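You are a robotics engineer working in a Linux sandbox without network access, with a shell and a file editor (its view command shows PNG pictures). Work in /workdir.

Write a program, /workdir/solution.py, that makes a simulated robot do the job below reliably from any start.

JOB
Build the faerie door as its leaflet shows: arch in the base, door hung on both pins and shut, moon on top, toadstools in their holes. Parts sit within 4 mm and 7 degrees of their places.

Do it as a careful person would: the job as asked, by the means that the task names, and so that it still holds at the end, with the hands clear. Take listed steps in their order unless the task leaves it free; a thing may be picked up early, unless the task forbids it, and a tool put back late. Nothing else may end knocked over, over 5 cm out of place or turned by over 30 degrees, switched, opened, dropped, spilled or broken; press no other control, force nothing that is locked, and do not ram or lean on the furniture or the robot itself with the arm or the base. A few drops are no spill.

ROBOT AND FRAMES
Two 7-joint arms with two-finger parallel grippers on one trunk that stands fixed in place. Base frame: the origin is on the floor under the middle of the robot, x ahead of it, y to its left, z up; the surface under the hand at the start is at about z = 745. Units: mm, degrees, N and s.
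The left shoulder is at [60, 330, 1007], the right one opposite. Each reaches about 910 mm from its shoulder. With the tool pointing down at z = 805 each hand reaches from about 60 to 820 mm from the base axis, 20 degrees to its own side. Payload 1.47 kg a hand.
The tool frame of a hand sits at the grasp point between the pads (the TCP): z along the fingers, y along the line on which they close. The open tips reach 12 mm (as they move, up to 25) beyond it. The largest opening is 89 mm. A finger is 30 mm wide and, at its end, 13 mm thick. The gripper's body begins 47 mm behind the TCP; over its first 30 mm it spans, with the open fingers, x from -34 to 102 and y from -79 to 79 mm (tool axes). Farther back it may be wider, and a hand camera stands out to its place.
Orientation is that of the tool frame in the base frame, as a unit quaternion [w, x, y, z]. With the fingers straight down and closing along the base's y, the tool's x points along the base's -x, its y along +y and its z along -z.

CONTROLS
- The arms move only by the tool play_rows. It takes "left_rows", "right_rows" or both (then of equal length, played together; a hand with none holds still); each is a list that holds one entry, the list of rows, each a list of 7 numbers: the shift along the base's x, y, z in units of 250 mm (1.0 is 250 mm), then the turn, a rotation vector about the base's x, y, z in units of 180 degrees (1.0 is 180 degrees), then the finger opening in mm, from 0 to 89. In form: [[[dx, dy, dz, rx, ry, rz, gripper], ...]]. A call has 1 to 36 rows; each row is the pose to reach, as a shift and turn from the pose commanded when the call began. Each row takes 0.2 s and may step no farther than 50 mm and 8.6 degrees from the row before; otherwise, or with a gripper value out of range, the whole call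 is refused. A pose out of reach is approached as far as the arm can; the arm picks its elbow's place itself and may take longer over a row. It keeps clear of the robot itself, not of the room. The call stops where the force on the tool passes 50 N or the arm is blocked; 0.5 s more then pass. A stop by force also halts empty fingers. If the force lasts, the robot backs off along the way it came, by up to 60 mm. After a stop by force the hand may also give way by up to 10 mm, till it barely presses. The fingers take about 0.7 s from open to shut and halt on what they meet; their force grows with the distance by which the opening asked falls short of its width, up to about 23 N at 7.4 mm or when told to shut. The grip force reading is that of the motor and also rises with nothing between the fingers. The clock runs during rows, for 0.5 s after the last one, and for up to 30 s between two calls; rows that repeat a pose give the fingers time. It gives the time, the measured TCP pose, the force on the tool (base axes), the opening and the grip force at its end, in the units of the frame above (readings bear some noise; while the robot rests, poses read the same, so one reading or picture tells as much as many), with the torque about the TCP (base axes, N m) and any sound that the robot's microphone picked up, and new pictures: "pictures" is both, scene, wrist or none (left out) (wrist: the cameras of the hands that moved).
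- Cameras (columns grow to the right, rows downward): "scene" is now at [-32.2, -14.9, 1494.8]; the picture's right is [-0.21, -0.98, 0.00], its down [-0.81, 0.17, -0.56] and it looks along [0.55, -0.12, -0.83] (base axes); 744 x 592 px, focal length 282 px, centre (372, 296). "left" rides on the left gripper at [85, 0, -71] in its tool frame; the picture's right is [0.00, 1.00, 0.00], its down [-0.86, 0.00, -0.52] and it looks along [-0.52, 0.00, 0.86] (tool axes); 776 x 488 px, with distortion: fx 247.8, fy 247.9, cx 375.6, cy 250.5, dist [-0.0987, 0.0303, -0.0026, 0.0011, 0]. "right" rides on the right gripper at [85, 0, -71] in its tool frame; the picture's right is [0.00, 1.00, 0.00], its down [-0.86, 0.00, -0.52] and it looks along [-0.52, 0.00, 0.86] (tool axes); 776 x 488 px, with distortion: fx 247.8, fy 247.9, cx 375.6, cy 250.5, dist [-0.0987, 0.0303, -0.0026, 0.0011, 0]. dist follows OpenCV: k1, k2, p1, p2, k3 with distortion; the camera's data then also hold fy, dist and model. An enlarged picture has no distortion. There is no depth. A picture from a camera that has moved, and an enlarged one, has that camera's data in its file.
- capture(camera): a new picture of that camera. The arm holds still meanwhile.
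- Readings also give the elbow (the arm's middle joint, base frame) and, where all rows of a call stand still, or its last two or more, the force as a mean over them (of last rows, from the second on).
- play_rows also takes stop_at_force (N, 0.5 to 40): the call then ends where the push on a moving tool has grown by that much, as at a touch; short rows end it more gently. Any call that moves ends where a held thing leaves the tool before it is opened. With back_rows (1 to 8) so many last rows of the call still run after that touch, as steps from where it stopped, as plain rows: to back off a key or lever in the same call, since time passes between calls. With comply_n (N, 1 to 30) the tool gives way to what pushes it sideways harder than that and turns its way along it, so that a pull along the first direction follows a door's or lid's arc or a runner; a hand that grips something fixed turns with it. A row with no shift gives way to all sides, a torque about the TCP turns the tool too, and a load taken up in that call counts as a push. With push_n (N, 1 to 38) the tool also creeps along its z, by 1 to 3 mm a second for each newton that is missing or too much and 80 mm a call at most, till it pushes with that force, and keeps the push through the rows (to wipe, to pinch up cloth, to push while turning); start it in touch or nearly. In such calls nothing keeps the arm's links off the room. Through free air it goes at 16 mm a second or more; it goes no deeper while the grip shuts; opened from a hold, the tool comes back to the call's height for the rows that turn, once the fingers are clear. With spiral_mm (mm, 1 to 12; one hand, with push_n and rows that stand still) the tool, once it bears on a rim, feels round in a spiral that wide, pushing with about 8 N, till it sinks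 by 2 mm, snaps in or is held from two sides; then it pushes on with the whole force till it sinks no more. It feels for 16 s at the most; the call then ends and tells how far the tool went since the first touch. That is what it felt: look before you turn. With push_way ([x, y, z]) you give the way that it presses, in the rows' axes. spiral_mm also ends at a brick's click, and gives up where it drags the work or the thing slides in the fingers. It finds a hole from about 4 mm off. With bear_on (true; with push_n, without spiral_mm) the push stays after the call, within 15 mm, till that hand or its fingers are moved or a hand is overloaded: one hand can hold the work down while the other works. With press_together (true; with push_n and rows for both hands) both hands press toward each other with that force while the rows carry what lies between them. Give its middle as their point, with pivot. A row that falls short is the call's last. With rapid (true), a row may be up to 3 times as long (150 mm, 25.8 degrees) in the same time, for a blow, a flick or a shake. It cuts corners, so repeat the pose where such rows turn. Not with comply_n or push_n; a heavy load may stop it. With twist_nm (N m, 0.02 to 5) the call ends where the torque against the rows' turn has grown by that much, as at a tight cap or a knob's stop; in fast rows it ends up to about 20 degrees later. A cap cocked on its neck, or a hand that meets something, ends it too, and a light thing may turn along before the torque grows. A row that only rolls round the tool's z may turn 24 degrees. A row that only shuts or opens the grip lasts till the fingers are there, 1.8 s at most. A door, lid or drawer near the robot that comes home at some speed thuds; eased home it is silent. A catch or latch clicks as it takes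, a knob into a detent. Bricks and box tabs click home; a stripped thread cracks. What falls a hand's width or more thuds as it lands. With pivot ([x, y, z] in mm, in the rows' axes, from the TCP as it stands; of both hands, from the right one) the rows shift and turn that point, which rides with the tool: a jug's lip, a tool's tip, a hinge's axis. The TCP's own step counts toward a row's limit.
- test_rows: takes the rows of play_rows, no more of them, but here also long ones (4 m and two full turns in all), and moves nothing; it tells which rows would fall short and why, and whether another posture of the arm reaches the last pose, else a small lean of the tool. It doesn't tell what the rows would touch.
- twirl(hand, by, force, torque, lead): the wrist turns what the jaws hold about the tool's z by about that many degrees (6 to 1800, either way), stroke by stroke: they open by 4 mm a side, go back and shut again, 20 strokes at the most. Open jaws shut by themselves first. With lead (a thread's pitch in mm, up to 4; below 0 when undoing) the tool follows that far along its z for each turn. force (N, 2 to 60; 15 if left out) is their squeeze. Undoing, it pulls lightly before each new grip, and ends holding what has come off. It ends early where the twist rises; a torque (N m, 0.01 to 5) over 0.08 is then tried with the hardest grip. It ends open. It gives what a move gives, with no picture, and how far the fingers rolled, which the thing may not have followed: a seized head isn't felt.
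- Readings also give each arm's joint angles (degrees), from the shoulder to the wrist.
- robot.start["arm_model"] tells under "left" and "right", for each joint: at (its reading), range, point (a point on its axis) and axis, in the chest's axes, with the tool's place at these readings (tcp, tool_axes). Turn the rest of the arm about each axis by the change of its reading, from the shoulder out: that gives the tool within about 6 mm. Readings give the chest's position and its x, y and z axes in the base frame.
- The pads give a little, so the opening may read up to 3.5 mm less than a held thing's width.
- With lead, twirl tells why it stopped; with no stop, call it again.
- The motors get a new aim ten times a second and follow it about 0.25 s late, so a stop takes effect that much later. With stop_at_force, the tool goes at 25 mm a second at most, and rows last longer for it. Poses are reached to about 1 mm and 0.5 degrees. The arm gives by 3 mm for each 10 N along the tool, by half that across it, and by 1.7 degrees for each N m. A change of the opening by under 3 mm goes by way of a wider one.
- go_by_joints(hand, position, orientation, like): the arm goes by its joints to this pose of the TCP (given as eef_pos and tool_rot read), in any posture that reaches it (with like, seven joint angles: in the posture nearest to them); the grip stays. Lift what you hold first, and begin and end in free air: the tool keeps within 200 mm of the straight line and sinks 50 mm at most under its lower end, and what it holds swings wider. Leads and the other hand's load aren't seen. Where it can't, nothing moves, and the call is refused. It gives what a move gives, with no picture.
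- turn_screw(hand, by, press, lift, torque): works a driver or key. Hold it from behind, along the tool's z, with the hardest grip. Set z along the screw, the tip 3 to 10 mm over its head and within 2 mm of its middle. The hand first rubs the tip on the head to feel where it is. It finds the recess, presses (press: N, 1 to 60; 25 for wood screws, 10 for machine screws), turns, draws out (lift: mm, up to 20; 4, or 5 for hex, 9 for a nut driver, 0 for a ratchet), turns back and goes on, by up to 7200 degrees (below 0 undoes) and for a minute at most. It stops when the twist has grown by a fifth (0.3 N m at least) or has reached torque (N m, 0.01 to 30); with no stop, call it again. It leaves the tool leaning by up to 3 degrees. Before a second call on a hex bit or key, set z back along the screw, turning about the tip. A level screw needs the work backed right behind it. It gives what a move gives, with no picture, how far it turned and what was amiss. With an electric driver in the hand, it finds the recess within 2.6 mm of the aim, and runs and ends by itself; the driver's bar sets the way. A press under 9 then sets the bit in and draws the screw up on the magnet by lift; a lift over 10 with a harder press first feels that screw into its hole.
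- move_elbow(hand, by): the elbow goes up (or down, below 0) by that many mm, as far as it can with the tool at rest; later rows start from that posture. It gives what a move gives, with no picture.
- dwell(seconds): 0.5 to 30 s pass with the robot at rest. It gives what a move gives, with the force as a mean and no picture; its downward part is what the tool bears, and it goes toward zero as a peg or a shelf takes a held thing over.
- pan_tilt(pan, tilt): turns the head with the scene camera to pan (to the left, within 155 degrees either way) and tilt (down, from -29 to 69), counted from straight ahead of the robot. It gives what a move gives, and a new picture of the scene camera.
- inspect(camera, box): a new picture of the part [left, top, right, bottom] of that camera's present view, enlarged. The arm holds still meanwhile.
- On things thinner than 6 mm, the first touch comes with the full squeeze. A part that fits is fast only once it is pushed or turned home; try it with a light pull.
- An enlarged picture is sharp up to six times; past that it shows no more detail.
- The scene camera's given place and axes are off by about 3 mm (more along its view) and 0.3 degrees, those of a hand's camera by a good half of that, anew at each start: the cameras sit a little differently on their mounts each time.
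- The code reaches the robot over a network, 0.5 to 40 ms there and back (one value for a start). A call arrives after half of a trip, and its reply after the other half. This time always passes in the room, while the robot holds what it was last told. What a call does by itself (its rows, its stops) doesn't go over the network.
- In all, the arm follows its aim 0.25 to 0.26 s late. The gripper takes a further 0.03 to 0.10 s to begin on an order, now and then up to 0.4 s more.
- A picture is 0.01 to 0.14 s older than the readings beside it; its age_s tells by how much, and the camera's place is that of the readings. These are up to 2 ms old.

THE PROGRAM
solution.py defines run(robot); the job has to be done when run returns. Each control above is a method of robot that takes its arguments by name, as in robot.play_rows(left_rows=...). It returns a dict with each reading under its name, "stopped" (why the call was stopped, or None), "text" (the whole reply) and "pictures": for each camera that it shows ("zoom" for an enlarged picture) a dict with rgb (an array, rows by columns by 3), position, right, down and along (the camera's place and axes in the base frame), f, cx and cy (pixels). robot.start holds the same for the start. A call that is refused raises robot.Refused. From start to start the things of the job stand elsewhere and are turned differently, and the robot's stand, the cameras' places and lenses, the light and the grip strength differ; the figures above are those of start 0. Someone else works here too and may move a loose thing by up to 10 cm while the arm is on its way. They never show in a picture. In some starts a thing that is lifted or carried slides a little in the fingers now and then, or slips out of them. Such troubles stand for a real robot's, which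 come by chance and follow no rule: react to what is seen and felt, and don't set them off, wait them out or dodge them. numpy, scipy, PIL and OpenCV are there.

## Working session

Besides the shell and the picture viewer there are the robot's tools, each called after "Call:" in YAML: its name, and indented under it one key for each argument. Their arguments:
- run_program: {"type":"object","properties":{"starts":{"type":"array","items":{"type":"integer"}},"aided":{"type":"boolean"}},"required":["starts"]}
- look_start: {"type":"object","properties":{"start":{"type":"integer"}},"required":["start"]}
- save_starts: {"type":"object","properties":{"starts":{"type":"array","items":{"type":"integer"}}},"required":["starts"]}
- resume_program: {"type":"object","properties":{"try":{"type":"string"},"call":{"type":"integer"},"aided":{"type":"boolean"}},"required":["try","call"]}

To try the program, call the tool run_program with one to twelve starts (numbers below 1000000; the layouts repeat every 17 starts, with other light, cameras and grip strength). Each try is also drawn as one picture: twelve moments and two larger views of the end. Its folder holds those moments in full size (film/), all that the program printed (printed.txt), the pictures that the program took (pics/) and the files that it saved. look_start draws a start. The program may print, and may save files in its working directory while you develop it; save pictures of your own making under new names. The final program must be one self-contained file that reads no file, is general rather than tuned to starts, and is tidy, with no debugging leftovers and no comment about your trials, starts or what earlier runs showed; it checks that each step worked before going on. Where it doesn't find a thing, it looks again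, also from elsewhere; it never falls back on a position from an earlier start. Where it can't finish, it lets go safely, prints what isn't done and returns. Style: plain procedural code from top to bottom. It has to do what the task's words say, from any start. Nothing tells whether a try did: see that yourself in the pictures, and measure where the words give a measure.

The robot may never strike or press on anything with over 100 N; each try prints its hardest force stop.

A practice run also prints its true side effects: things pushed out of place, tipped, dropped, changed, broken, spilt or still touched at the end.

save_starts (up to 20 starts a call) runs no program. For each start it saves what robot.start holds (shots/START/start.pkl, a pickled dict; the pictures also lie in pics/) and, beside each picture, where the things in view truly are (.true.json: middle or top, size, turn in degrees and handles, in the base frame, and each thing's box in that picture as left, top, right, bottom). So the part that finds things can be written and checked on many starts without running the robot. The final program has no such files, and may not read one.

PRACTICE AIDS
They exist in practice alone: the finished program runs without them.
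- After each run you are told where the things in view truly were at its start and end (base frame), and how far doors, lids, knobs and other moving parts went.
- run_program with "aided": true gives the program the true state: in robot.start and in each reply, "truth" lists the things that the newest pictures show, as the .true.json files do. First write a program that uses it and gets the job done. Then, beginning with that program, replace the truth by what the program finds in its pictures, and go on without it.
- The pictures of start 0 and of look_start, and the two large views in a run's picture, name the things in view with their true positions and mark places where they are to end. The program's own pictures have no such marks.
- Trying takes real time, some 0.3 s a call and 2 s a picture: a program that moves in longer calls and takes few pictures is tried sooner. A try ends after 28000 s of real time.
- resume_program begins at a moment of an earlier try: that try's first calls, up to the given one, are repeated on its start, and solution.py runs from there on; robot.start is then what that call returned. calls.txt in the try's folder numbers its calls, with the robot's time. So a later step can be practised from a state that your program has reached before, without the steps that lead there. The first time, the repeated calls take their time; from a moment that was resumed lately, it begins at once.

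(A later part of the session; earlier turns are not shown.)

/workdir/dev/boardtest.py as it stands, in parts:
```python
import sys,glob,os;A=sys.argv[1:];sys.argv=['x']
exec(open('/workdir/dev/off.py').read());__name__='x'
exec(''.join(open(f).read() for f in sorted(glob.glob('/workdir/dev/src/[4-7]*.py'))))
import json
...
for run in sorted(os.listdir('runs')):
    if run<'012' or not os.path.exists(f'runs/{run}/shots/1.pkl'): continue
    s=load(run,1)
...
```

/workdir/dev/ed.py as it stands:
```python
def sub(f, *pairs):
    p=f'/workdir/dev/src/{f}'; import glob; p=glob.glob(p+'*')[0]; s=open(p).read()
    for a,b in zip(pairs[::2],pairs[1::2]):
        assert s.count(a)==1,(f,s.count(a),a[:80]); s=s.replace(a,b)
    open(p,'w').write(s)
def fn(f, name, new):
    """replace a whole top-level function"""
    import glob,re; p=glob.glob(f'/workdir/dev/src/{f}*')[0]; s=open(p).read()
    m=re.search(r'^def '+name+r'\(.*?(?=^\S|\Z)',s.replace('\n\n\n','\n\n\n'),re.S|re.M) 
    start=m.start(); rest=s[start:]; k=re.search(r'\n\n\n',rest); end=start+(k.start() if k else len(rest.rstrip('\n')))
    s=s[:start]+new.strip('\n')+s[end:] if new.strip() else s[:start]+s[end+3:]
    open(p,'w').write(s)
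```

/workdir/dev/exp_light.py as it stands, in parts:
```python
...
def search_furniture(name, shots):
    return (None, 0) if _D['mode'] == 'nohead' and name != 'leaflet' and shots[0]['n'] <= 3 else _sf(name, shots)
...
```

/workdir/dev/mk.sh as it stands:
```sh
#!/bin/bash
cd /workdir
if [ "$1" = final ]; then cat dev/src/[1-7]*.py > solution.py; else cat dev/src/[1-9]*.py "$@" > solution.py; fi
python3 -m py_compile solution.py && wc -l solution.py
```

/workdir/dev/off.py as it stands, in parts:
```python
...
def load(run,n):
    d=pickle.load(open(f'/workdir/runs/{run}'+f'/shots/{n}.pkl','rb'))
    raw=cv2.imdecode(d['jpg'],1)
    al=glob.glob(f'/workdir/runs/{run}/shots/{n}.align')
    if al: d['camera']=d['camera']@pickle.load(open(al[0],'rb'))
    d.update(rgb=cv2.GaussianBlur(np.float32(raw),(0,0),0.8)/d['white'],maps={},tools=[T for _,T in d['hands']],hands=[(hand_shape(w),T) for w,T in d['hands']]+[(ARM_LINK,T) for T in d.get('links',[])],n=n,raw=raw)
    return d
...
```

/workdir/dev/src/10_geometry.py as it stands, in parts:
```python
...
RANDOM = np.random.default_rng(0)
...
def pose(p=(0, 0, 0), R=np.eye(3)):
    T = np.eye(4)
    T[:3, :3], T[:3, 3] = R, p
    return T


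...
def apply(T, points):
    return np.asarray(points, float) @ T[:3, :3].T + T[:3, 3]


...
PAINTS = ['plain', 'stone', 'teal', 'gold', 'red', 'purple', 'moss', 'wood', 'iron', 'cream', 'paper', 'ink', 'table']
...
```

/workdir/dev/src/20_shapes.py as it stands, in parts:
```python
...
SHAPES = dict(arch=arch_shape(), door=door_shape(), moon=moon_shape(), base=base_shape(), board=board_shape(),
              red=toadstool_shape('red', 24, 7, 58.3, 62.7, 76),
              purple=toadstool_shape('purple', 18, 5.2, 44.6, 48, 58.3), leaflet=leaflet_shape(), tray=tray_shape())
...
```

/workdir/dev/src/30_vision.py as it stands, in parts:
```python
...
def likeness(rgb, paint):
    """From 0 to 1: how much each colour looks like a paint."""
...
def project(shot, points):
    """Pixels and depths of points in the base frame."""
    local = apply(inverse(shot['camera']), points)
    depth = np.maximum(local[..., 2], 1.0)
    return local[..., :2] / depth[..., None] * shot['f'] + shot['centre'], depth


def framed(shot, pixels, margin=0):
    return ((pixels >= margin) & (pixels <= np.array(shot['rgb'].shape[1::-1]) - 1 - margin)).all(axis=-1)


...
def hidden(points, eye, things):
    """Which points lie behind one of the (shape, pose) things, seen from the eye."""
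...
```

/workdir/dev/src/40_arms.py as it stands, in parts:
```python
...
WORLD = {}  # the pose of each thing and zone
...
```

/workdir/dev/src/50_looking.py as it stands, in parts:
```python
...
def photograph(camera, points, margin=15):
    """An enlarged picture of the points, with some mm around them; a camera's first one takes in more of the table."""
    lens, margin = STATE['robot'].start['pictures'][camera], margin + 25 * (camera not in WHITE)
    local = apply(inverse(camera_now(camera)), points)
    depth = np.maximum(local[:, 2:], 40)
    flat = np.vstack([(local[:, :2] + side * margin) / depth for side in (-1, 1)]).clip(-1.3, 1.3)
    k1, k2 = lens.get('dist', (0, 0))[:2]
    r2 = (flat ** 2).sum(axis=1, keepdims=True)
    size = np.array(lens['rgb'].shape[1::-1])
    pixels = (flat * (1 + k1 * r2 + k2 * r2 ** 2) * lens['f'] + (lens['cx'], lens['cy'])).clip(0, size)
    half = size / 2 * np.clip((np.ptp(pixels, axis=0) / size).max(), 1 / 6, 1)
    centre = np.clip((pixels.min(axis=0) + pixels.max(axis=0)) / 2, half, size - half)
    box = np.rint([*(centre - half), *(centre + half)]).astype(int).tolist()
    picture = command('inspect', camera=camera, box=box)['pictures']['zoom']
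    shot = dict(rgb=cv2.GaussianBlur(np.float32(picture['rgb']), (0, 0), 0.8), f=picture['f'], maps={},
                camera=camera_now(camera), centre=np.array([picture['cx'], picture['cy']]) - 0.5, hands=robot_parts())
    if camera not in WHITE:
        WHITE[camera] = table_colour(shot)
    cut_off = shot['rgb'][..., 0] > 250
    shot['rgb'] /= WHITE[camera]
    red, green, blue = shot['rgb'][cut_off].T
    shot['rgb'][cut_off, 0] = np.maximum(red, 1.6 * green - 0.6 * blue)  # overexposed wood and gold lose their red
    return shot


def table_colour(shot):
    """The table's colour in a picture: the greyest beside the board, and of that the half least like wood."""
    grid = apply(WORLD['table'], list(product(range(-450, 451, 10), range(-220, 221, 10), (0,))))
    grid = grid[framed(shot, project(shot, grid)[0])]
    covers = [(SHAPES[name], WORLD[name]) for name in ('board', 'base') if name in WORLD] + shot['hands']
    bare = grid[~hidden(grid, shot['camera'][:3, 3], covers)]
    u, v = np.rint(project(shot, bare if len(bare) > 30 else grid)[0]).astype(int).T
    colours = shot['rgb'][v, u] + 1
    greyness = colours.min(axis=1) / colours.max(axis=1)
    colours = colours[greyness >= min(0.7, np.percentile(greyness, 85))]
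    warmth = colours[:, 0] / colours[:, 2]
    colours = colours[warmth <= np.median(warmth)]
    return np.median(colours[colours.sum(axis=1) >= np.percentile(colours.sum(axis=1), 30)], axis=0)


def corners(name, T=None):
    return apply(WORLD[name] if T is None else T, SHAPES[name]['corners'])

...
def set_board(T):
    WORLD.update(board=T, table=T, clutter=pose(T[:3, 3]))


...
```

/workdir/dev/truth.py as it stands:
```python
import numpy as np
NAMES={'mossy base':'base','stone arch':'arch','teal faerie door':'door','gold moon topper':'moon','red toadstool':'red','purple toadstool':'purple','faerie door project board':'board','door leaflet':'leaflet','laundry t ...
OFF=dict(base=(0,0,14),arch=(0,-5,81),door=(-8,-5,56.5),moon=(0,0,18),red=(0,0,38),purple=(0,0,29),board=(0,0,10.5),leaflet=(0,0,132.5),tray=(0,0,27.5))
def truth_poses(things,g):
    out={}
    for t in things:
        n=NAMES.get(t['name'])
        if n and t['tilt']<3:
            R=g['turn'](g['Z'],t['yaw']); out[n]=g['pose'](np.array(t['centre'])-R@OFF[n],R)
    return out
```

```bash
cd /workdir && cat > /tmp/c6.py <<'E'
import sys,glob,os;A=sys.argv[1:];sys.argv=['x']
exec(open('/workdir/dev/off.py').read());__name__='x'
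exec(''.join(open(f).read() for f in sorted(glob.glob('/workdir/dev/src/[4-7]*.py'))))
def new(shot):
    grid = apply(WORLD['table'], list(product(range(-450, 451, 10), range(-220, 221, 10), (0,))))
    grid = grid[framed(shot, project(shot, grid)[0])]
    u, v = np.rint(project(shot, grid)[0]).astype(int).T
    covers = [(SHAPES[name], WORLD[name]) for name in ('board', 'base') if name in WORLD] + shot['hands']
    colours, bare = shot['rgb'][v, u] + 1, ~hidden(grid, shot['camera'][:3, 3], covers)
    bare |= bare.sum() < 30
    seen = colours / RANDOM.choice(colours[bare], 200)[:, None]
    table, wood, moss = (likeness(seen, PAINTS.index(paint)) for paint in ('table', 'wood', 'moss'))
    best = np.argmax(sum(np.sqrt(like.sum(axis=1)) for like in (table * bare, wood, moss)))
    colours = colours[bare & (table[best] > 0.5)]
    return np.median(colours[colours.sum(axis=1) >= np.percentile(colours.sum(axis=1), 30)], axis=0)
G=dict(plain=(1,1,1),bright=(1.65,)*3, dark=(.38,)*3, blue=(.72,1,1.3), green=(.8,1.25,.8), magenta=(1.2,.8,1.2), red=(1.35,1,.75),cyan=(.7,1.15,1.15),yellow=(1.15,1.15,.65))
res={}
for run in sorted(os.listdir('runs')):
    if run[:3]>='050' or not os.path.exists(f'runs/{run}/shots/1.pkl') or run.endswith('164'): continue
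    seen=set()
    for n in range(1,13):
        if not os.path.exists(f'runs/{run}/shots/{n}.pkl'): break
        cam=pickle.load(open(f'runs/{run}/shots/{n}.pkl','rb'))['cam']
        if cam in seen: continue
        seen.add(cam);s=load(run,n);WORLD.clear();WORLD.update(s['world'])
        for k,g in G.items():
            s['rgb']=cv2.GaussianBlur(np.clip(np.float32(s['raw'])*np.float32(g),0,255),(0,0),.8)
            r=new(s)/np.minimum(s['white']*g,256);res.setdefault((k,cam=='scene'),[]).append((r.mean(),r.max()/r.min(),run,n))
for k,v in res.items():
    a=np.array([x[:2] for x in v]);print(k,len(v),'gain',np.percentile(a[:,0],[0,2,50,98,100]),'cast',np.percentile(a[:,1],[50,98,100]),[v[i][2:] for i in (a[:,0].argmin(),a[:,0].argmax(),a[:,1].argmax())] if k[0]=='plain' else v[a[:,1].argmax()][2:])
E
time python3 /tmp/c6.py
```

```text
('plain', True) 149 gain [0.93 0.94 1.02 1.2  1.21] cast [1.01 1.04 1.06] [('031_start91', 1), ('044_start163', 1), ('043_start152', 1)]
('bright', True) 149 gain [0.94 0.95 1.01 1.16 1.21] cast [1.01 1.07 1.11] ('039_start6', 1)
('dark', True) 149 gain [0.93 0.96 1.03 1.21 1.22] cast [1.01 1.04 1.06] ('043_start152', 1)
('blue', True) 149 gain [0.9  0.94 1.02 1.19 1.21] cast [1.01 1.05 1.05] ('025_start50', 1)
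('green', True) 149 gain [0.92 0.94 1.01 1.2  1.22] cast [1.01 1.04 1.06] ('043_start152', 1)
('magenta', True) 149 gain [0.93 0.94 1.02 1.19 1.22] cast [1.01 1.04 1.06] ('043_start152', 1)
('red', True) 149 gain [0.93 0.94 1.02 1.2  1.22] cast [1.01 1.04 1.04] ('043_start152', 1)
('cyan', True) 149 gain [0.93 0.94 1.02 1.2  1.22] cast [1.01 1.05 1.07] ('043_start152', 1)
('yellow', True) 149 gain [0.93 0.95 1.02 1.2  1.22] cast [1.01 1.03 1.05] ('043_start152', 1)
('plain', False) 298 gain [0.86 0.89 0.98 1.06 1.12] cast [1.01 1.05 1.08] [('032_start104', 2), ('030_start82', 2), ('024_start29', 8)]
('bright', False) 298 gain [0.87 0.89 0.98 1.05 1.12] cast [1.01 1.05 1.08] ('024_start29', 8)
('dark', False) 298 gain [0.87 0.9  0.99 1.08 1.13] cast [1.01 1.05 1.08] ('024_start29', 8)
('blue', False) 298 gain [0.86 0.89 0.98 1.06 1.12] cast [1.01 1.06 1.09] ('024_start29', 8)
('green', False) 298 gain [0.86 0.89 0.98 1.06 1.12] cast [1.01 1.05 1.08] ('024_start29', 8)
('magenta', False) 298 gain [0.86 0.89 0.98 1.06 1.12] cast [1.01 1.05 1.08] ('024_start29', 8)
('red', False) 298 gain [0.86 0.89 0.98 1.06 1.12] cast [1.   1.05 1.07] ('024_start29', 8)
('cyan', False) 298 gain [0.86 0.89 0.98 1.06 1.12] cast [1.01 1.06 1.08] ('024_start29', 8)
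('yellow', False) 298 gain [0.86 0.89 0.98 1.07 1.12] cast [1.   1.05 1.07] ('024_start29', 8)
real	3m29.448s
user	3m18.962s
sys	0m18.386s
```

```bash
cd /workdir && python3 - <<'E'
s=open('/tmp/c6.py').read()
s=s.replace("""    return np.median(colours[colours.sum""","""    warmth = colours[:, 0] / colours[:, 2]
    colours = colours[warmth <= np.median(warmth)]
    return np.median(colours[colours.sum""")
s=s.replace("res={}","res={};G={k:G[k] for k in ('plain','bright','blue','magenta')}")
open('/tmp/c6.py','w').write(s)
E
time python3 /tmp/c6.py
```

```text
('plain', True) 149 gain [0.93 0.99 1.02 1.16 1.19] cast [1.   1.01 1.01] [('043_start148', 1), ('025_start51', 1), ('026_start58', 1)]
('bright', True) 149 gain [0.87 0.88 1.03 1.23 1.35] cast [1.   1.06 1.08] ('031_start100', 1)
('blue', True) 149 gain [0.95 0.99 1.03 1.17 1.19] cast [1.   1.01 1.01] ('025_start54', 1)
('magenta', True) 149 gain [0.98 0.99 1.03 1.16 1.19] cast [1.   1.01 1.01] ('026_start58', 1)
('plain', False) 298 gain [0.97 1.   1.   1.02 1.06] cast [1.   1.   1.01] [('044_start157', 4), ('032_start102', 6), ('032_start102', 6)]
('bright', False) 298 gain [0.92 0.96 1.   1.05 1.17] cast [1.   1.02 1.09] ('020_start41', 2)
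('blue', False) 298 gain [0.97 1.   1.   1.02 1.16] cast [1.   1.01 1.02] ('032_start102', 6)
('magenta', False) 298 gain [0.97 1.   1.   1.01 1.05] cast [1.   1.01 1.01] ('032_start102', 6)
real	1m30.031s
user	1m26.710s
sys	0m6.529s
```

```bash
cd /workdir && cat > /tmp/e10.py <<'E'
exec(open('/workdir/dev/ed.py').read())
fn('50','table_colour','''
def table_colour(shot):
    """The table's colour in a picture. Taken as white, it makes the most spots look like table, wood and moss."""
    grid = apply(WORLD['table'], list(product(range(-450, 451, 10), range(-220, 221, 10), (0,))))
    grid = grid[framed(shot, project(shot, grid)[0])]
    u, v = np.rint(project(shot, grid)[0]).astype(int).T
    covers = [(SHAPES[name], WORLD[name]) for name in ('board', 'base') if name in WORLD] + shot['hands']
    colours, bare = shot['rgb'][v, u] + 1, ~hidden(grid, shot['camera'][:3, 3], covers)
    bare |= bare.sum() < 30
    seen = colours / RANDOM.choice(colours[bare], 200)[:, None]
    table, wood, moss = (likeness(seen, PAINTS.index(paint)) for paint in ('table', 'wood', 'moss'))
    best = np.argmax(sum(np.sqrt(like.sum(axis=1)) for like in (table * bare, wood, moss)))
    colours = colours[bare & (table[best] > 0.5)]
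    warmth = colours[:, 0] / colours[:, 2]  # the paper and the tray are warmer
    colours = colours[warmth <= np.median(warmth)]
    return np.median(colours[colours.sum(axis=1) >= np.percentile(colours.sum(axis=1), 30)], axis=0)
''')
E
python3 /tmp/e10.py; cat > /tmp/c7.py <<'E'
import sys,glob,os;A=sys.argv[1:];sys.argv=['x']
exec(open('/workdir/dev/off.py').read());__name__='x'
exec(''.join(open(f).read() for f in sorted(glob.glob('/workdir/dev/src/[4-7]*.py'))))
out=[]
for run in sorted(os.listdir('runs')):
    if run[:3]>='050' or not os.path.exists(f'runs/{run}/shots/1.pkl'): continue
    s0=load(run,1)
    if s0['cam']!='scene': continue
    raw=cv2.GaussianBlur(np.float32(s0['raw']),(0,0),.8);row=[]
    for new in (0,1):
        WORLD.clear();WORLD.update(table=pose((480,-40,745)))
        W=table_colour(dict(s0,rgb=raw)) if new else s0['white'];rgb=raw/W;cut=raw[...,0]>250;r,g,b=rgb[cut].T;rgb[cut,0]=np.maximum(r,1.6*g-.6*b)
        s=dict(s0,rgb=rgb,maps={})
        for name in ('board','base','leaflet'):
            T,q=search_furniture(name,[s]);row.append(q)
            if q>.15:
                WORLD[name]=T
                if name=='board': set_board(T)
    out.append(row)
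    if min(row[3:])<.2: print(run,np.array(row))
print(np.percentile(out,[0,2,10,50,90],axis=0))
E
time python3 /tmp/c7.py
```

```text
[[0.22 0.54 0.27 0.21 0.54 0.27]
 [0.28 0.55 0.3  0.27 0.56 0.3 ]
 [0.32 0.62 0.32 0.32 0.62 0.32]
 [0.38 0.71 0.38 0.38 0.72 0.39]
 [0.49 0.76 0.4  0.49 0.76 0.41]]
real	2m2.327s
user	3m42.505s
sys	0m3.015s
```

```bash
cd /workdir && dev/mk.sh dev/exp_light.py; grep -E "fit_part [a-z]|next_move|!!|lower ->|shove|survey|door_angle|straighten|shut_door|unfinished" runs/044_start161/log.txt | cut -c1-170 | head -60
```

```text
2144 solution.py
 29   74s  survey 
 40   99s  fit_part arch 
 46  113s   next_move arch -> [arch,right,grasp(0, 0, 0)c5<0.0,0.0,141.7 yaw180.0 z(0.000,0.000,-1.00)>,goal(base<0.0,32.0,13.7 yaw0.0 z(0.000,0.000,1.00)>)] (0.9s)
 75  163s    lower -> False
 85  182s    lower -> True
 91  196s  fit_part door 
 95  207s   next_move door -> [door,right,grasp(0, 0, 0)c4<0.0,0.0,104.4 yaw180.0 z(0.000,0.000,-1.00)>,goal(arch<-27.0,-59.3,18.0 yaw-70.0 z(0.000,0.000,1.00)>)] (0.5s)
122  259s    lower -> True
128  273s   door_angle -> 69.16 (0.0s)
128  273s   shut_door 
128  273s    door_angle -> 69.16 (0.0s)
137  303s   door_angle -> -1.03 (0.0s)
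137  303s  fit_part moon 
141  317s   next_move moon -> [moon,right,grasp(2, 0, 0)c6<0.0,0.0,35.6 yaw90.0 z(0.000,0.000,-1.00)>,goal(arch<0.0,0.0,153.0 yaw0.0 z(0.000,0.000,1.00)>)] (1.2s)
165  366s    lower -> False
182  396s    lower -> True
188  415s    survey 
204  449s    survey 
230  503s   next_move moon -> [purple,right,grasp(0, 0, 0)c0<0.0,0.0,56.0 yaw90.0 z(0.000,0.000,-1.00)>,goal(board<170.0,-95.2,9.0 yaw20.0 z(0.000,0.000,1.00)>)] (17.2s)
251  532s    lower -> True
261  553s   next_move moon -> [moon,right,grasp(2, 100, 180)c19<0.0,-21.3,26.3 yaw90.0 z(0.000,0.985,0.17)>,goal(board<-33.8,-83.6,16.3 yaw180.0 z(-0.000,-0.999,-0.03)>)]
282  596s    lower -> True
288  603s   next_move moon -> [moon,right,grasp(2, 40, 180)c28<0.0,-23.8,38.2 yaw-90.0 z(0.000,0.643,-0.77)>,goal(arch<0.0,0.0,153.0 yaw180.0 z(0.000,0.000,1.00)>)] (0.6s
315  649s    lower -> True
321  659s  fit_part red 
325  668s   next_move red -> [red,right,grasp(0, 0, 0)c0<0.0,0.0,69.3 yaw90.0 z(0.000,0.000,-1.00)>,goal(base<68.0,-26.0,13.0 yaw0.0 z(0.000,0.000,1.00)>)] (2.0s)
350  713s    lower -> True
356  724s  fit_part purple 
360  731s   next_move purple -> [purple,right,grasp(0, 0, 180)c0<0.0,0.0,56.0 yaw-90.0 z(0.000,0.000,-1.00)>,goal(base<-73.9,-28.0,13.0 yaw180.0 z(0.000,0.000,1.00)>)] (1
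381  764s    lower -> True
387  775s  unfinished 
392  781s   door_angle -> -0.43 (0.0s)
392  781s  unfinished -> []
```

Call:
run_program:
  starts: [4,7]
  aided: true

```text
start 4: the program ran to its end; ended at 606 s after 273 calls; force stops 0; side effects: none; picture: runs/051_start4/film.png
truly, at the start (base frame, mm): mossy base middle [560.0, -49.0, 768.0], turned -9.0 degrees; stone arch middle [531.0, 184.0, 835.0], turned -90.0 degrees; teal faerie door middle [423.0, 192.0, 810.0], turned -90.0 degrees; gold moon topper middle [463.0, 115.0, 772.0], turned -39.0 degrees; red toadstool middle [462.0, -211.0, 783.0], turned -55.0 degrees; purple toadstool middle [292.0, -29.0, 774.0], turned -140.0 degrees; purple t-shirt middle [481.0, -438.0, 783.0]; laundry tray middle [477.0, -430.0, 772.0], turned -90.0 degrees; faerie door project board middle [468.0, 54.0, 755.0], turned -90.0 degrees
truly, at the end (base frame, mm): mossy base middle [560.0, -49.0, 768.0], turned -9.0 degrees; stone arch middle [565.0, -25.0, 848.0], turned -8.0 degrees; teal faerie door middle [555.0, -36.0, 842.0], turned -10.0 degrees; gold moon topper middle [566.0, -19.0, 938.0], turned -8.0 degrees; red toadstool middle [624.0, -86.0, 805.0], turned 169.0 degrees; purple toadstool middle [483.0, -66.0, 796.0], turned -145.0 degrees; folded green t-shirt middle [457.0, 505.0, 776.0], turned -89.0 degrees; purple t-shirt middle [481.0, -438.0, 783.0]; folded green t-shirt middle [467.0, 510.0, 755.0], turned -91.0 degrees; laundry tray middle [477.0, -430.0, 772.0], turned -90.0 degrees
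red: the red is not where it was
The faerie door is built.
calls 273 pics 124 clock 605.9 real 535
blue {'scene': [109.0, 164.0, 220.0], 'right': [115.0, 161.0, 213.0], 'left': [93.0, 132.0, 172.0]}

start 7: the program ran to its end; ended at 562 s after 257 calls; force stops 0; side effects: none; picture: runs/051_start7/film.png
truly, at the start (base frame, mm): mossy base middle [614.0, -78.0, 768.0], turned 91.0 degrees; stone arch middle [581.0, 140.0, 835.0], turned -90.0 degrees; teal faerie door middle [472.0, 148.0, 810.0], turned -90.0 degrees; gold moon topper middle [346.0, 111.0, 763.0], turned -75.0 degrees; red toadstool middle [479.0, 57.0, 792.0], turned 70.0 degrees; purple toadstool middle [378.0, -123.0, 783.0], turned -103.0 degrees; faerie door project board middle [517.0, 10.0, 755.0], turned -90.0 degrees; folded green t-shirt middle [507.0, 455.0, 776.0], turned -89.0 degrees; folded green t-shirt middle [517.0, 459.0, 755.0], turned -91.0 degrees
truly, at the end (base frame, mm): mossy base middle [614.0, -78.0, 768.0], turned 91.0 degrees; stone arch middle [590.0, -78.0, 848.0], turned 91.0 degrees; teal faerie door middle [601.0, -85.0, 842.0], turned 91.0 degrees; gold moon topper middle [584.0, -78.0, 938.0], turned -89.0 degrees; red toadstool middle [640.0, -10.0, 805.0], turned 70.0 degrees; purple toadstool middle [644.0, -151.0, 796.0], turned -107.0 degrees; folded green t-shirt middle [507.0, 455.0, 776.0], turned -89.0 degrees; folded green t-shirt middle [517.0, 459.0, 755.0], turned -91.0 degrees; purple t-shirt middle [531.0, -488.0, 783.0]
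The faerie door is built.
calls 257 pics 105 clock 561.6 real 491
magenta {'scene': [193.0, 131.0, 198.0], 'right': [122.0, 85.0, 129.0], 'left': [180.0, 121.0, 187.0]}
```

```bash
cd /workdir; ls; ls dev dev/src; wc -l dev/src/*; cat dev/mk.sh; ls runs | tail -20
```

```text
__pycache__
dev
pics
runs
shots
solution.py
start0
dev:
boardtest.py
bundle.py
chain.py
dumpimg.py
e1.py
e2.py
e3.py
ed.py
exp1.py
exp_drop.py
exp_light.py
exp_resume.py
exp_stuck.py
exp_tip.py
exp_toss.py
exp_wedge.py
forces.py
judge.py
lg.sh
lib0.py
mc.py
mk.sh
mont.py
off.py
plantest.py
rect.py
seattest.py
shuttest.py
src
src_bak_015
src_bak_017
src_bak_019
src_bak_027
src_bak_030
src_bak_031
src_bak_033
src_bak_040
stat.py
tpl.py
truth.py
unused.py

dev/src:
10_geometry.py
20_shapes.py
30_vision.py
40_arms.py
50_looking.py
60_planning.py
70_job.py
90_dev.py
   166 dev/src/10_geometry.py
   122 dev/src/20_shapes.py
   262 dev/src/30_vision.py
   315 dev/src/40_arms.py
   422 dev/src/50_looking.py
   343 dev/src/60_planning.py
   390 dev/src/70_job.py
   105 dev/src/90_dev.py
  2125 total
#!/bin/bash
cd /workdir
if [ "$1" = final ]; then cat dev/src/[1-7]*.py > solution.py; else cat dev/src/[1-9]*.py "$@" > solution.py; fi
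python3 -m py_compile solution.py && wc -l solution.py
044_start159
044_start160
044_start161
044_start162
044_start163
044_start164
044_start165
044_start166
050_start1
050_start10
050_start12
050_start2
050_start3
050_start4
050_start5
050_start7
050_start8
050_start9
051_start4
051_start7
```

```bash
cd /workdir; cat dev/src/70_job*
```

```text
# ---------------------------------------------------------------- handling parts

# The arch would rock along with a spiral, so its pins are felt for by taps at these offsets.
PROBES = [1.8 * turn(Z, bearing) @ X for bearing in (0, 180, 60, 240, 120, 300)]


def set_grip(hand, opening):
    play(hand, [tool(hand)] * 6, opening)


def take(hand, name, grasp):
    """Checks from just over the part that it is still there, then grips and lifts it."""
    clear = clear_of(name, grasp['T'])
    if not travel(hand, WORLD[name] @ clear, opened(grasp['width'])):
        raise Setback(f'there is no clear path to the {name}')
    T, sure = measure(name, WORLD[name], [photograph(hand, corners(name))], (4, 2, 1), (2, 2, 0.1, 0.1, 0.1, 1))
    if sure < 0.25 or np.linalg.norm(corners(name, T) - corners(name), axis=1).max() > 4:
        raise Setback(f'the {name} is not where it was')
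    WORLD[name] = T
    settle(hand, T @ clear @ pose((0, 0, 10)))
    if feel(hand, T @ grasp['T'], 4, 4):
        play(hand, [tool(hand) @ pose((0, 0, -1))])
    elif apart(tool(hand), T @ grasp['T'])[0] > 0.8:
        settle(hand, T @ grasp['T'], stop_at_force=4)
    if apart(tool(hand), T @ grasp['T'])[0] < 4:
        set_grip(hand, 0)
    if abs(STATE[hand + '_grip_width'] - grasp['width'] + 1) > 4:
        set_grip(hand, opened(grasp['width']))
        follow(hand, line(tool(hand), T @ clear, 8))
        raise Setback(f'the fingers did not close on the {name}')
    offset = (inverse(tool(hand)) @ WORLD.pop(name) @ grasp['T'])[:3, 3]
    HELD[hand] = name, shifted(inverse(grasp['T']), offset * (1, 0, 1))
    up = shifted(tool(hand), 25 * Z)
    follow(hand, line(tool(hand), up, 4) + line(up, shifted(tool(hand), (freed(name, T) - T)[:3, 3]), 6))


def side_views(hand, host, points):
    """Pictures from the head and the idle hand, each set right by the host in it."""
    around = np.vstack([points, corners(host).clip(points.min(axis=0) - 110, points.max(axis=0) + 110)])
    shots = [photograph(camera, around, 10) for camera in ('scene', other_hand(hand))]
    return [shot for shot in shots if align(shot, host, (5, 2.5, 1.5), 0.5)[1] > 0.25]


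def measure_hold(hand, host):
    """Sees how the part sits in the fingers now; it may have slid or turned between the pads. Gives by how much."""
    name, hold = HELD[hand]
    frame, shape, before = tool(hand), SHAPES[name], tool(hand) @ hold
    shots = [photograph(hand, corners(name, before), 15)] + side_views(hand, host, corners(name, before))
    doubt = (6, 0.7, 6, 3 if 'round' in shape else 0.7, 5, 0.7)
    Rs = np.array([turn(frame[:3, 1], spin) for spin in RANDOM.normal(0, 12, 200)])
    ps = frame[:3, 3] + Rs @ (before - frame)[:3, 3] + RANDOM.normal(0, 7, (200, 2)) @ frame[:3, [0, 2]].T
    guesses = climb(shape, Rs @ before[:3, :3], ps, shots, in_the_way(name), frame[:3, [0, 2]].T, frame[:3, [1]].T)
    found = [measure(name, guess, shots, (5, 2.5, 1.2, 1), doubt, frame[:3, :3])
             for guess in [before] + [T for T, _ in guesses]]
    T, sure = max(found, key=lambda candidate: candidate[1] - 0.004 * min(sum(apart(candidate[0], before)), 15))
    if sure < 0.3:  # it may have flipped over, if that suits the pictures clearly better
        flipped = search(name, shots, apply(frame, list(product(range(-40, 41, 5), repeat=3))))
        T, sure = flipped if flipped[1] > sure + 0.12 else (T, sure)
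    if sure < 0.2:
        raise Setback(f'the {name} is not to be seen in the fingers')
    if 'round' in shape:  # a turn about its own axis makes no difference
        T = min((T @ pose(R=turn(Z, spin)) for spin in range(0, 360, 2)), key=lambda same: apart(same, before)[1])
    HELD[hand] = name, inverse(frame) @ T
    return np.linalg.norm(corners(name, frame @ HELD[hand][1]) - corners(name, before), axis=1).max()


def host_in_place(hand, host):
    """A look from the carrying hand at what its part goes into. Gives whether that is still there."""
    if host != 'board':
        return measure_host(host, [photograph(hand, corners(host), 8)])
    around = apply(tool(hand) @ HELD[hand][1], list(product((-130, 130), (-130, 130), (0,))))
    measure_host(host, [photograph(hand, around, 8)])
    return True


def carrying(hand, T):
    """The tool's pose that puts the held part at T."""
    return T @ inverse(HELD[hand][1])


def grasp_now(hand):
    return dict(T=inverse(HELD[hand][1]), width=STATE[hand + '_grip_width'])


def check_hold(hand, goal, host):
    """Like measure_hold, but gives up where the part has slid so far that the hand could not bring it to its goal."""
    name, slid, felt = HELD[hand][0], measure_hold(hand, host), ('arch',) * (goal['host'] == 'arch')
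    if slid > 8 and not can_put(hand, name, grasp_now(hand), goal, ignore=('clutter', *felt), extra=-2):
        raise Setback(f'the {name} has slid too far in the fingers')
    return slid


def bring(hand, goal):
    """Carries the held part to over its goal, with a look at it before setting off and after each touch on the way."""
    for _ in range(5):
        if apart(tool(hand), carrying(hand, raised(goal, 22, 1)))[0] < 15:
            return
        check_hold(hand, goal, 'board')
        if not travel(hand, carrying(hand, raised(goal, 22, 1))):
            break
    raise Setback(f'there is no clear path for the {HELD[hand][0]}')


def line_up(hand, goal):
    """Brings the part just over its seat, looking again after each large correction."""
    for _ in range(3):
        if check_hold(hand, goal, goal['host']) < 3:
            break
        settle(hand, carrying(hand, raised(goal, 14, 1)), stop_at_force=5)
    if goal['aside'].any():
        feel(hand, carrying(hand, raised(goal, 11, 1)), 4, 5)
        feel(hand, carrying(hand, raised(goal, 11)), 4, 5)
        measure_hold(hand, goal['host'])
    settle(hand, carrying(hand, raised(goal, 4)), stop_at_force=5)


def lower(hand, goal, grope):
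    """Lowers the part by touch; with grope, it feels round for the seat from the rim. Gives whether it went in."""
    name, host, depth = HELD[hand][0], goal['host'], goal['depth']
    seat = carrying(hand, raised(goal, -depth))
    below = shifted(seat, -2.5 * Z)

    def height():
        return tool(hand)[2, 3] - seat[2, 3]

    feel(hand, below, 1.5, 3)
    if not depth:
        return True
    rough, grope = height() > 1.5, grope and abs(height() - depth) < 3
    if grope and host != 'arch':
        play(hand, [tool(hand)] * 2, push_n=5, spiral_mm=3, push_way=[0, 0, -1])
    for aside in PROBES if grope and host == 'arch' else ():
        if height() > depth - 3:
            up, over = shifted(tool(hand), 4 * Z), shifted(seat, aside + (height() + 4) * Z)
            play(hand, [up, up, over, over] + line(over, shifted(below, aside), 1.5), stop_at_force=3)
    if 1.5 < height() <= depth - 3:
        feel(hand, shifted(tool(hand), -(height() + 2.5) * Z), 1, 8)
    if rough:
        host_in_place(hand, host)
    measure_hold(hand, host)
    T = tool(hand) @ HELD[hand][1]
    return on_pins(T) if goal['aside'].any() else sits(name, T, goal)


def lift_out(hand, goal):
    up = shifted(tool(hand), Z * max(carrying(hand, raised(goal, 10))[2, 3] - tool(hand)[2, 3], 3))
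    follow(hand, line(tool(hand), up, 3) + line(up, carrying(hand, raised(goal, 14, 1)), 4, 2))


def let_go(hand):
    name, hold = HELD.pop(hand)
    WORLD[name] = tool(hand) @ hold
    set_grip(hand, opened(STATE[hand + '_grip_width']))
    follow(hand, line(tool(hand), WORLD[name] @ clear_of(name, inverse(hold)), 8))


def put(hand, goal):
    """Carries the held part to a goal and seats it there."""
    name, host = HELD[hand][0], goal['host']
    for attempt in range(5):
        bring(hand, goal)
        if not host_in_place(hand, host):
            if not locate(host) or (host in PARTS and not at_home(host)):
                raise Setback(f'the {host} is not in its place')
            continue
        line_up(hand, goal)
        if lower(hand, goal, attempt > 0):
            return let_go(hand)
        lift_out(hand, goal)
    raise Setback(f'the {name} does not go in')


def put_down(hand):
    """Frees the hand safely: the part goes back to a stand or onto the board, or else straight down."""
    (name, hold), grasp = HELD[hand], grasp_now(hand)
    goals = sum(beds(name, tool(hand) @ hold), stands(name))
    goals.sort(key=lambda goal: lean_cost(raised(goal, 0) @ grasp['T']) + goal['cost'])
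    goal = next((goal for goal in goals if can_put(hand, name, grasp, goal)), None)
    try:
        if goal:
            put(hand, goal)
    finally:
        if hand in HELD:
            height = corners(name, tool(hand) @ HELD[hand][1])[:, 2].min() - WORLD['table'][2, 3]
            feel(hand, shifted(tool(hand), -height * Z), 3, 4)
            let_go(hand)


def shove(name):
    """Slides a part that cannot be gripped where it lies to a more open place."""
    for hand, behind, shift in () if standing(name) else shoves(name):
        if travel(hand, behind @ pose((0, 0, -60)), 0):
            settle(hand, behind @ pose((0, 0, -50)))
            if not feel(hand, behind, 4, 4):
                feel(hand, shifted(behind, shift + 5 * unit(shift)), 4, 5)
                WORLD[name] = shifted(WORLD[name], (tool(hand) - behind)[:3, 3] - 5 * unit(shift))
            off = shifted(tool(hand), -3 * unit(shift))
            return follow(hand, [off] + line(off, off @ pose((0, 0, -60)), 10))
    raise Setback(f'there is no way to move the {name}')


def door_pushes():
    """Ways to push the door with the closed fingers, all the way or else half of it.

    Gives the hand, the door's angles on the way, and the tool's pose on the door.
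    """
    start, fingers = max(door_angle(), 0), hand_shape(0)['corners']
    whole = np.r_[np.arange(start + 12, 12, -4), np.arange(12, -3.1, -1.5)]
    for angles, spins in product((whole, whole[whole > start / 2]), ((90, -90), (0, 180))):
        for away, along, spin in product((10, 25, 0, 40), (0, 20, -20, 35, -35), spins):
            R = turn(X, away) @ turn(Y, along) @ turn(Z, spin) @ DOWN
            tips = fingers[fingers[:, 2] > 10] @ R.T
            contact = pose((5 - tips[:, 0].mean(), -2.9 - tips[:, 1].max(), 88 - tips[:, 2].min()), R)
            path = [WORLD['arch'] @ hung(a) @ contact for a in angles]
            coming, going = ([shifted(T, height * Z) for height in (45, 22, 0)] for T in (path[0], path[-1]))
            for hand in hands_near(WORLD['door'][:3, 3]):
                if can_pass(hand, coming, 0) and can_pass(hand, path[::2] + going[::-1], 0, ignore=('door',)):
                    yield hand, angles, contact


def shut_door():
    """Eases the door shut. That also brings back the arch, which the open door's weight may have tipped."""
    for hand, angles, contact in door_pushes():
        arches = [WORLD['arch'] if a > 12 else upright(WORLD['arch']) for a in angles]
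        sweep = [arch @ hung(a) @ contact for arch, a in zip(arches, angles)]
        if travel(hand, shifted(sweep[0], 45 * Z), 0):
            if not feel(hand, sweep[0], 5, 5):
                play(hand, sweep, stop_at_force=4)
                note('arch', arches[-1])
                WORLD['door'] = arches[-1] @ hung(max(angles[-1], 0))
            off = shifted(tool(hand), -10 * (tool(hand) @ inverse(contact))[:3, 1])
            return follow(hand, line(tool(hand), off, 4) + line(off, shifted(off, 45 * Z), 10))
    raise Setback('no hand can reach the front of the door')


def straighten():
    """The arch can tip in its sockets. Closing the fingers round where its bow should be sets it upright again."""
    arch = raised(homes('arch')[0], -homes('arch')[0]['depth'])
    for lean, spin, hand in product((0, -20, 20, -40, 40), (0, 180), hands_near(arch[:3, 3])):
        at = arch @ pose((0, 0, 94), turn(Y, lean)) @ pose((0, 0, 69), turn(Z, spin) @ DOWN)
        clear = at @ pose((0, 0, -70))
        if can_pass(hand, line(clear, at), 72) and travel(hand, clear, 72):
            if not feel(hand, at, 5, 4):
                for opening in (50, 42, 34, 26, 18, 50):
                    set_grip(hand, opening)
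                note('arch', arch)
            return follow(hand, line(tool(hand), clear, 8))
    raise Setback('no hand can reach the top of the arch')


# ---------------------------------------------------------------- the job

def tipped():
    return angle(WORLD['arch'][:3, 2], Z) > 1.5


def done(name, ajar=2.5):
    """Whether a part is in its place; the door has to be open by less than ajar, on an upright arch."""
    if not at_home(name):
        return False
    if name == 'door':
        return not tipped() and -4 < door_angle() < ajar
    return name != 'arch' or at_home('door') or not tipped()


def next_move(name, tried):
    """Home if that can be done; else to where the part is easier to take, or a neighbour out of its way.

    Gives the part to move, and the hand, grasp and goal for it; or None.
    """
    both_ends = np.vstack([corners(name), corners(name, raised(homes(name)[0], 0))])
    if least_gap(SHAPES['tray'], WORLD['tray'], both_ends, 100) < 70:
        find_tray()
    plan = first_plan(name, ways_home(name) + ways_to_stand(name), tried)
    if plan:
        return name, *plan
    moved = [mover for mover, _, _ in tried]
    for mover in sorted([name] * (not standing(name)) + neighbours(name), key=moved.count):
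        if mover != name and not locate(mover):
            continue
        plan = first_plan(mover, ways_to_stand(mover) * (mover != name) + ways_to_lie(mover), tried)
        if plan:
            return mover, *plan
    plan = plan_move(name, homes(name), tried, ignore=('clutter',))
    return plan and (name, *plan)


def move_part(name, tried):
    move = next_move(name, tried)
    if move is None:
        return shove(name)
    mover, hand, grasp, goal = move
    tried.append((mover, hand, grasp['kind']))
    take(hand, mover, grasp)
    put(hand, goal)


def recover():
    for hand in HANDS:
        try:
            if hand in HELD:
                put_down(hand)
            go_up(hand)
            if tool(hand)[2, 3] < WORLD['table'][2, 3] + 200:
                park(hand)
        except Setback as setback:
            print(setback)


def fit_part(name):
    """Does one step of the leaflet, and looks at the result. Gives whether it is done."""
    host, tried, pushes = homes(name)[0]['host'], [], 0
    for _ in range(14):
        try:
            if (host in PARTS and not at_home(host) and not fit_part(host)) or not locate(name):
                break
            if done(name, 1.3 if pushes < 2 else 2.5):
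                return True
            if name not in ('arch', 'door') or not at_home('door'):
                move_part(name, tried)
            elif tipped() and door_angle() < 15:
                straighten()
            else:
                pushes += 1
                shut_door()
        except Setback as setback:
            print(f'{name}: {setback}')
            recover()
    return False


def prepare():
    """Parks the arms, finds everything and calibrates the cameras."""
    WORLD.update(table=pose((480, -40, 745)), wall=pose(), bounds=pose())
    for hand in sorted(HANDS, key=lambda hand: apart(tool(hand), PARKED[hand])[0]):
        park(hand)
    find_furniture()
    WORLD['unknown'] = WORLD['table']
    calibrate()
    WORLD.update({name: raised(stands(name)[0], -12) for name in ('arch', 'door')})
    WORLD['tray'] = pose(WORLD['board'][:3, 3] - 450 * Y, turn(Z, -90))  # as near as it can stand, till it is measured
    survey()


def unfinished():
    """A look at the whole from all cameras, with the hands clear. Gives the parts that are not as the leaflet shows."""
    for hand in HANDS:
        park(hand)
    shots = [photograph(camera, np.vstack([corners('base'), corners('moon')]), 10) for camera in ('scene', *HANDS)]
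    shots = [shot for shot in shots if align(shot, 'base', (5, 2.5, 1.5), 0.5)[1] > 0.25]
    doubtful = []
    for name in PARTS:
        T, sure = measure(name, WORLD[name], shots, (4, 2, 1.5), (3,) * 6)
        if sure > 0.4:
            note(name, T)
        if sure <= 0.4 or not done(name):
            doubtful.append(name)
    return doubtful


def touch_up():
    """Sets right what has shifted meanwhile, till a look at the whole shows nothing amiss. Gives what is not done."""
    for _ in range(3):
        doubtful = unfinished()
        left = [name for name in doubtful if not fit_part(name)]
        if left or not doubtful:
            break
    return left


def run(robot):
    STATE.update(robot.start, robot=robot)
    GRIP.update(left=89.0, right=89.0)
    MOUNT.update({hand: inverse(tool(hand)) @ camera_pose(robot.start['pictures'][hand]) for hand in HANDS})
    MOUNT['scene'] = pose()
    left = list(PARTS)
    try:
        prepare()
        while left and fit_part(left[0]):
            left.pop(0)
        if not left:
            left = touch_up()
        for hand in HANDS:
            park(hand)
    except Setback as setback:
        print(setback)
        recover()
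    print('Not done: ' + ', '.join(left) if left else 'The faerie door is built.')
```

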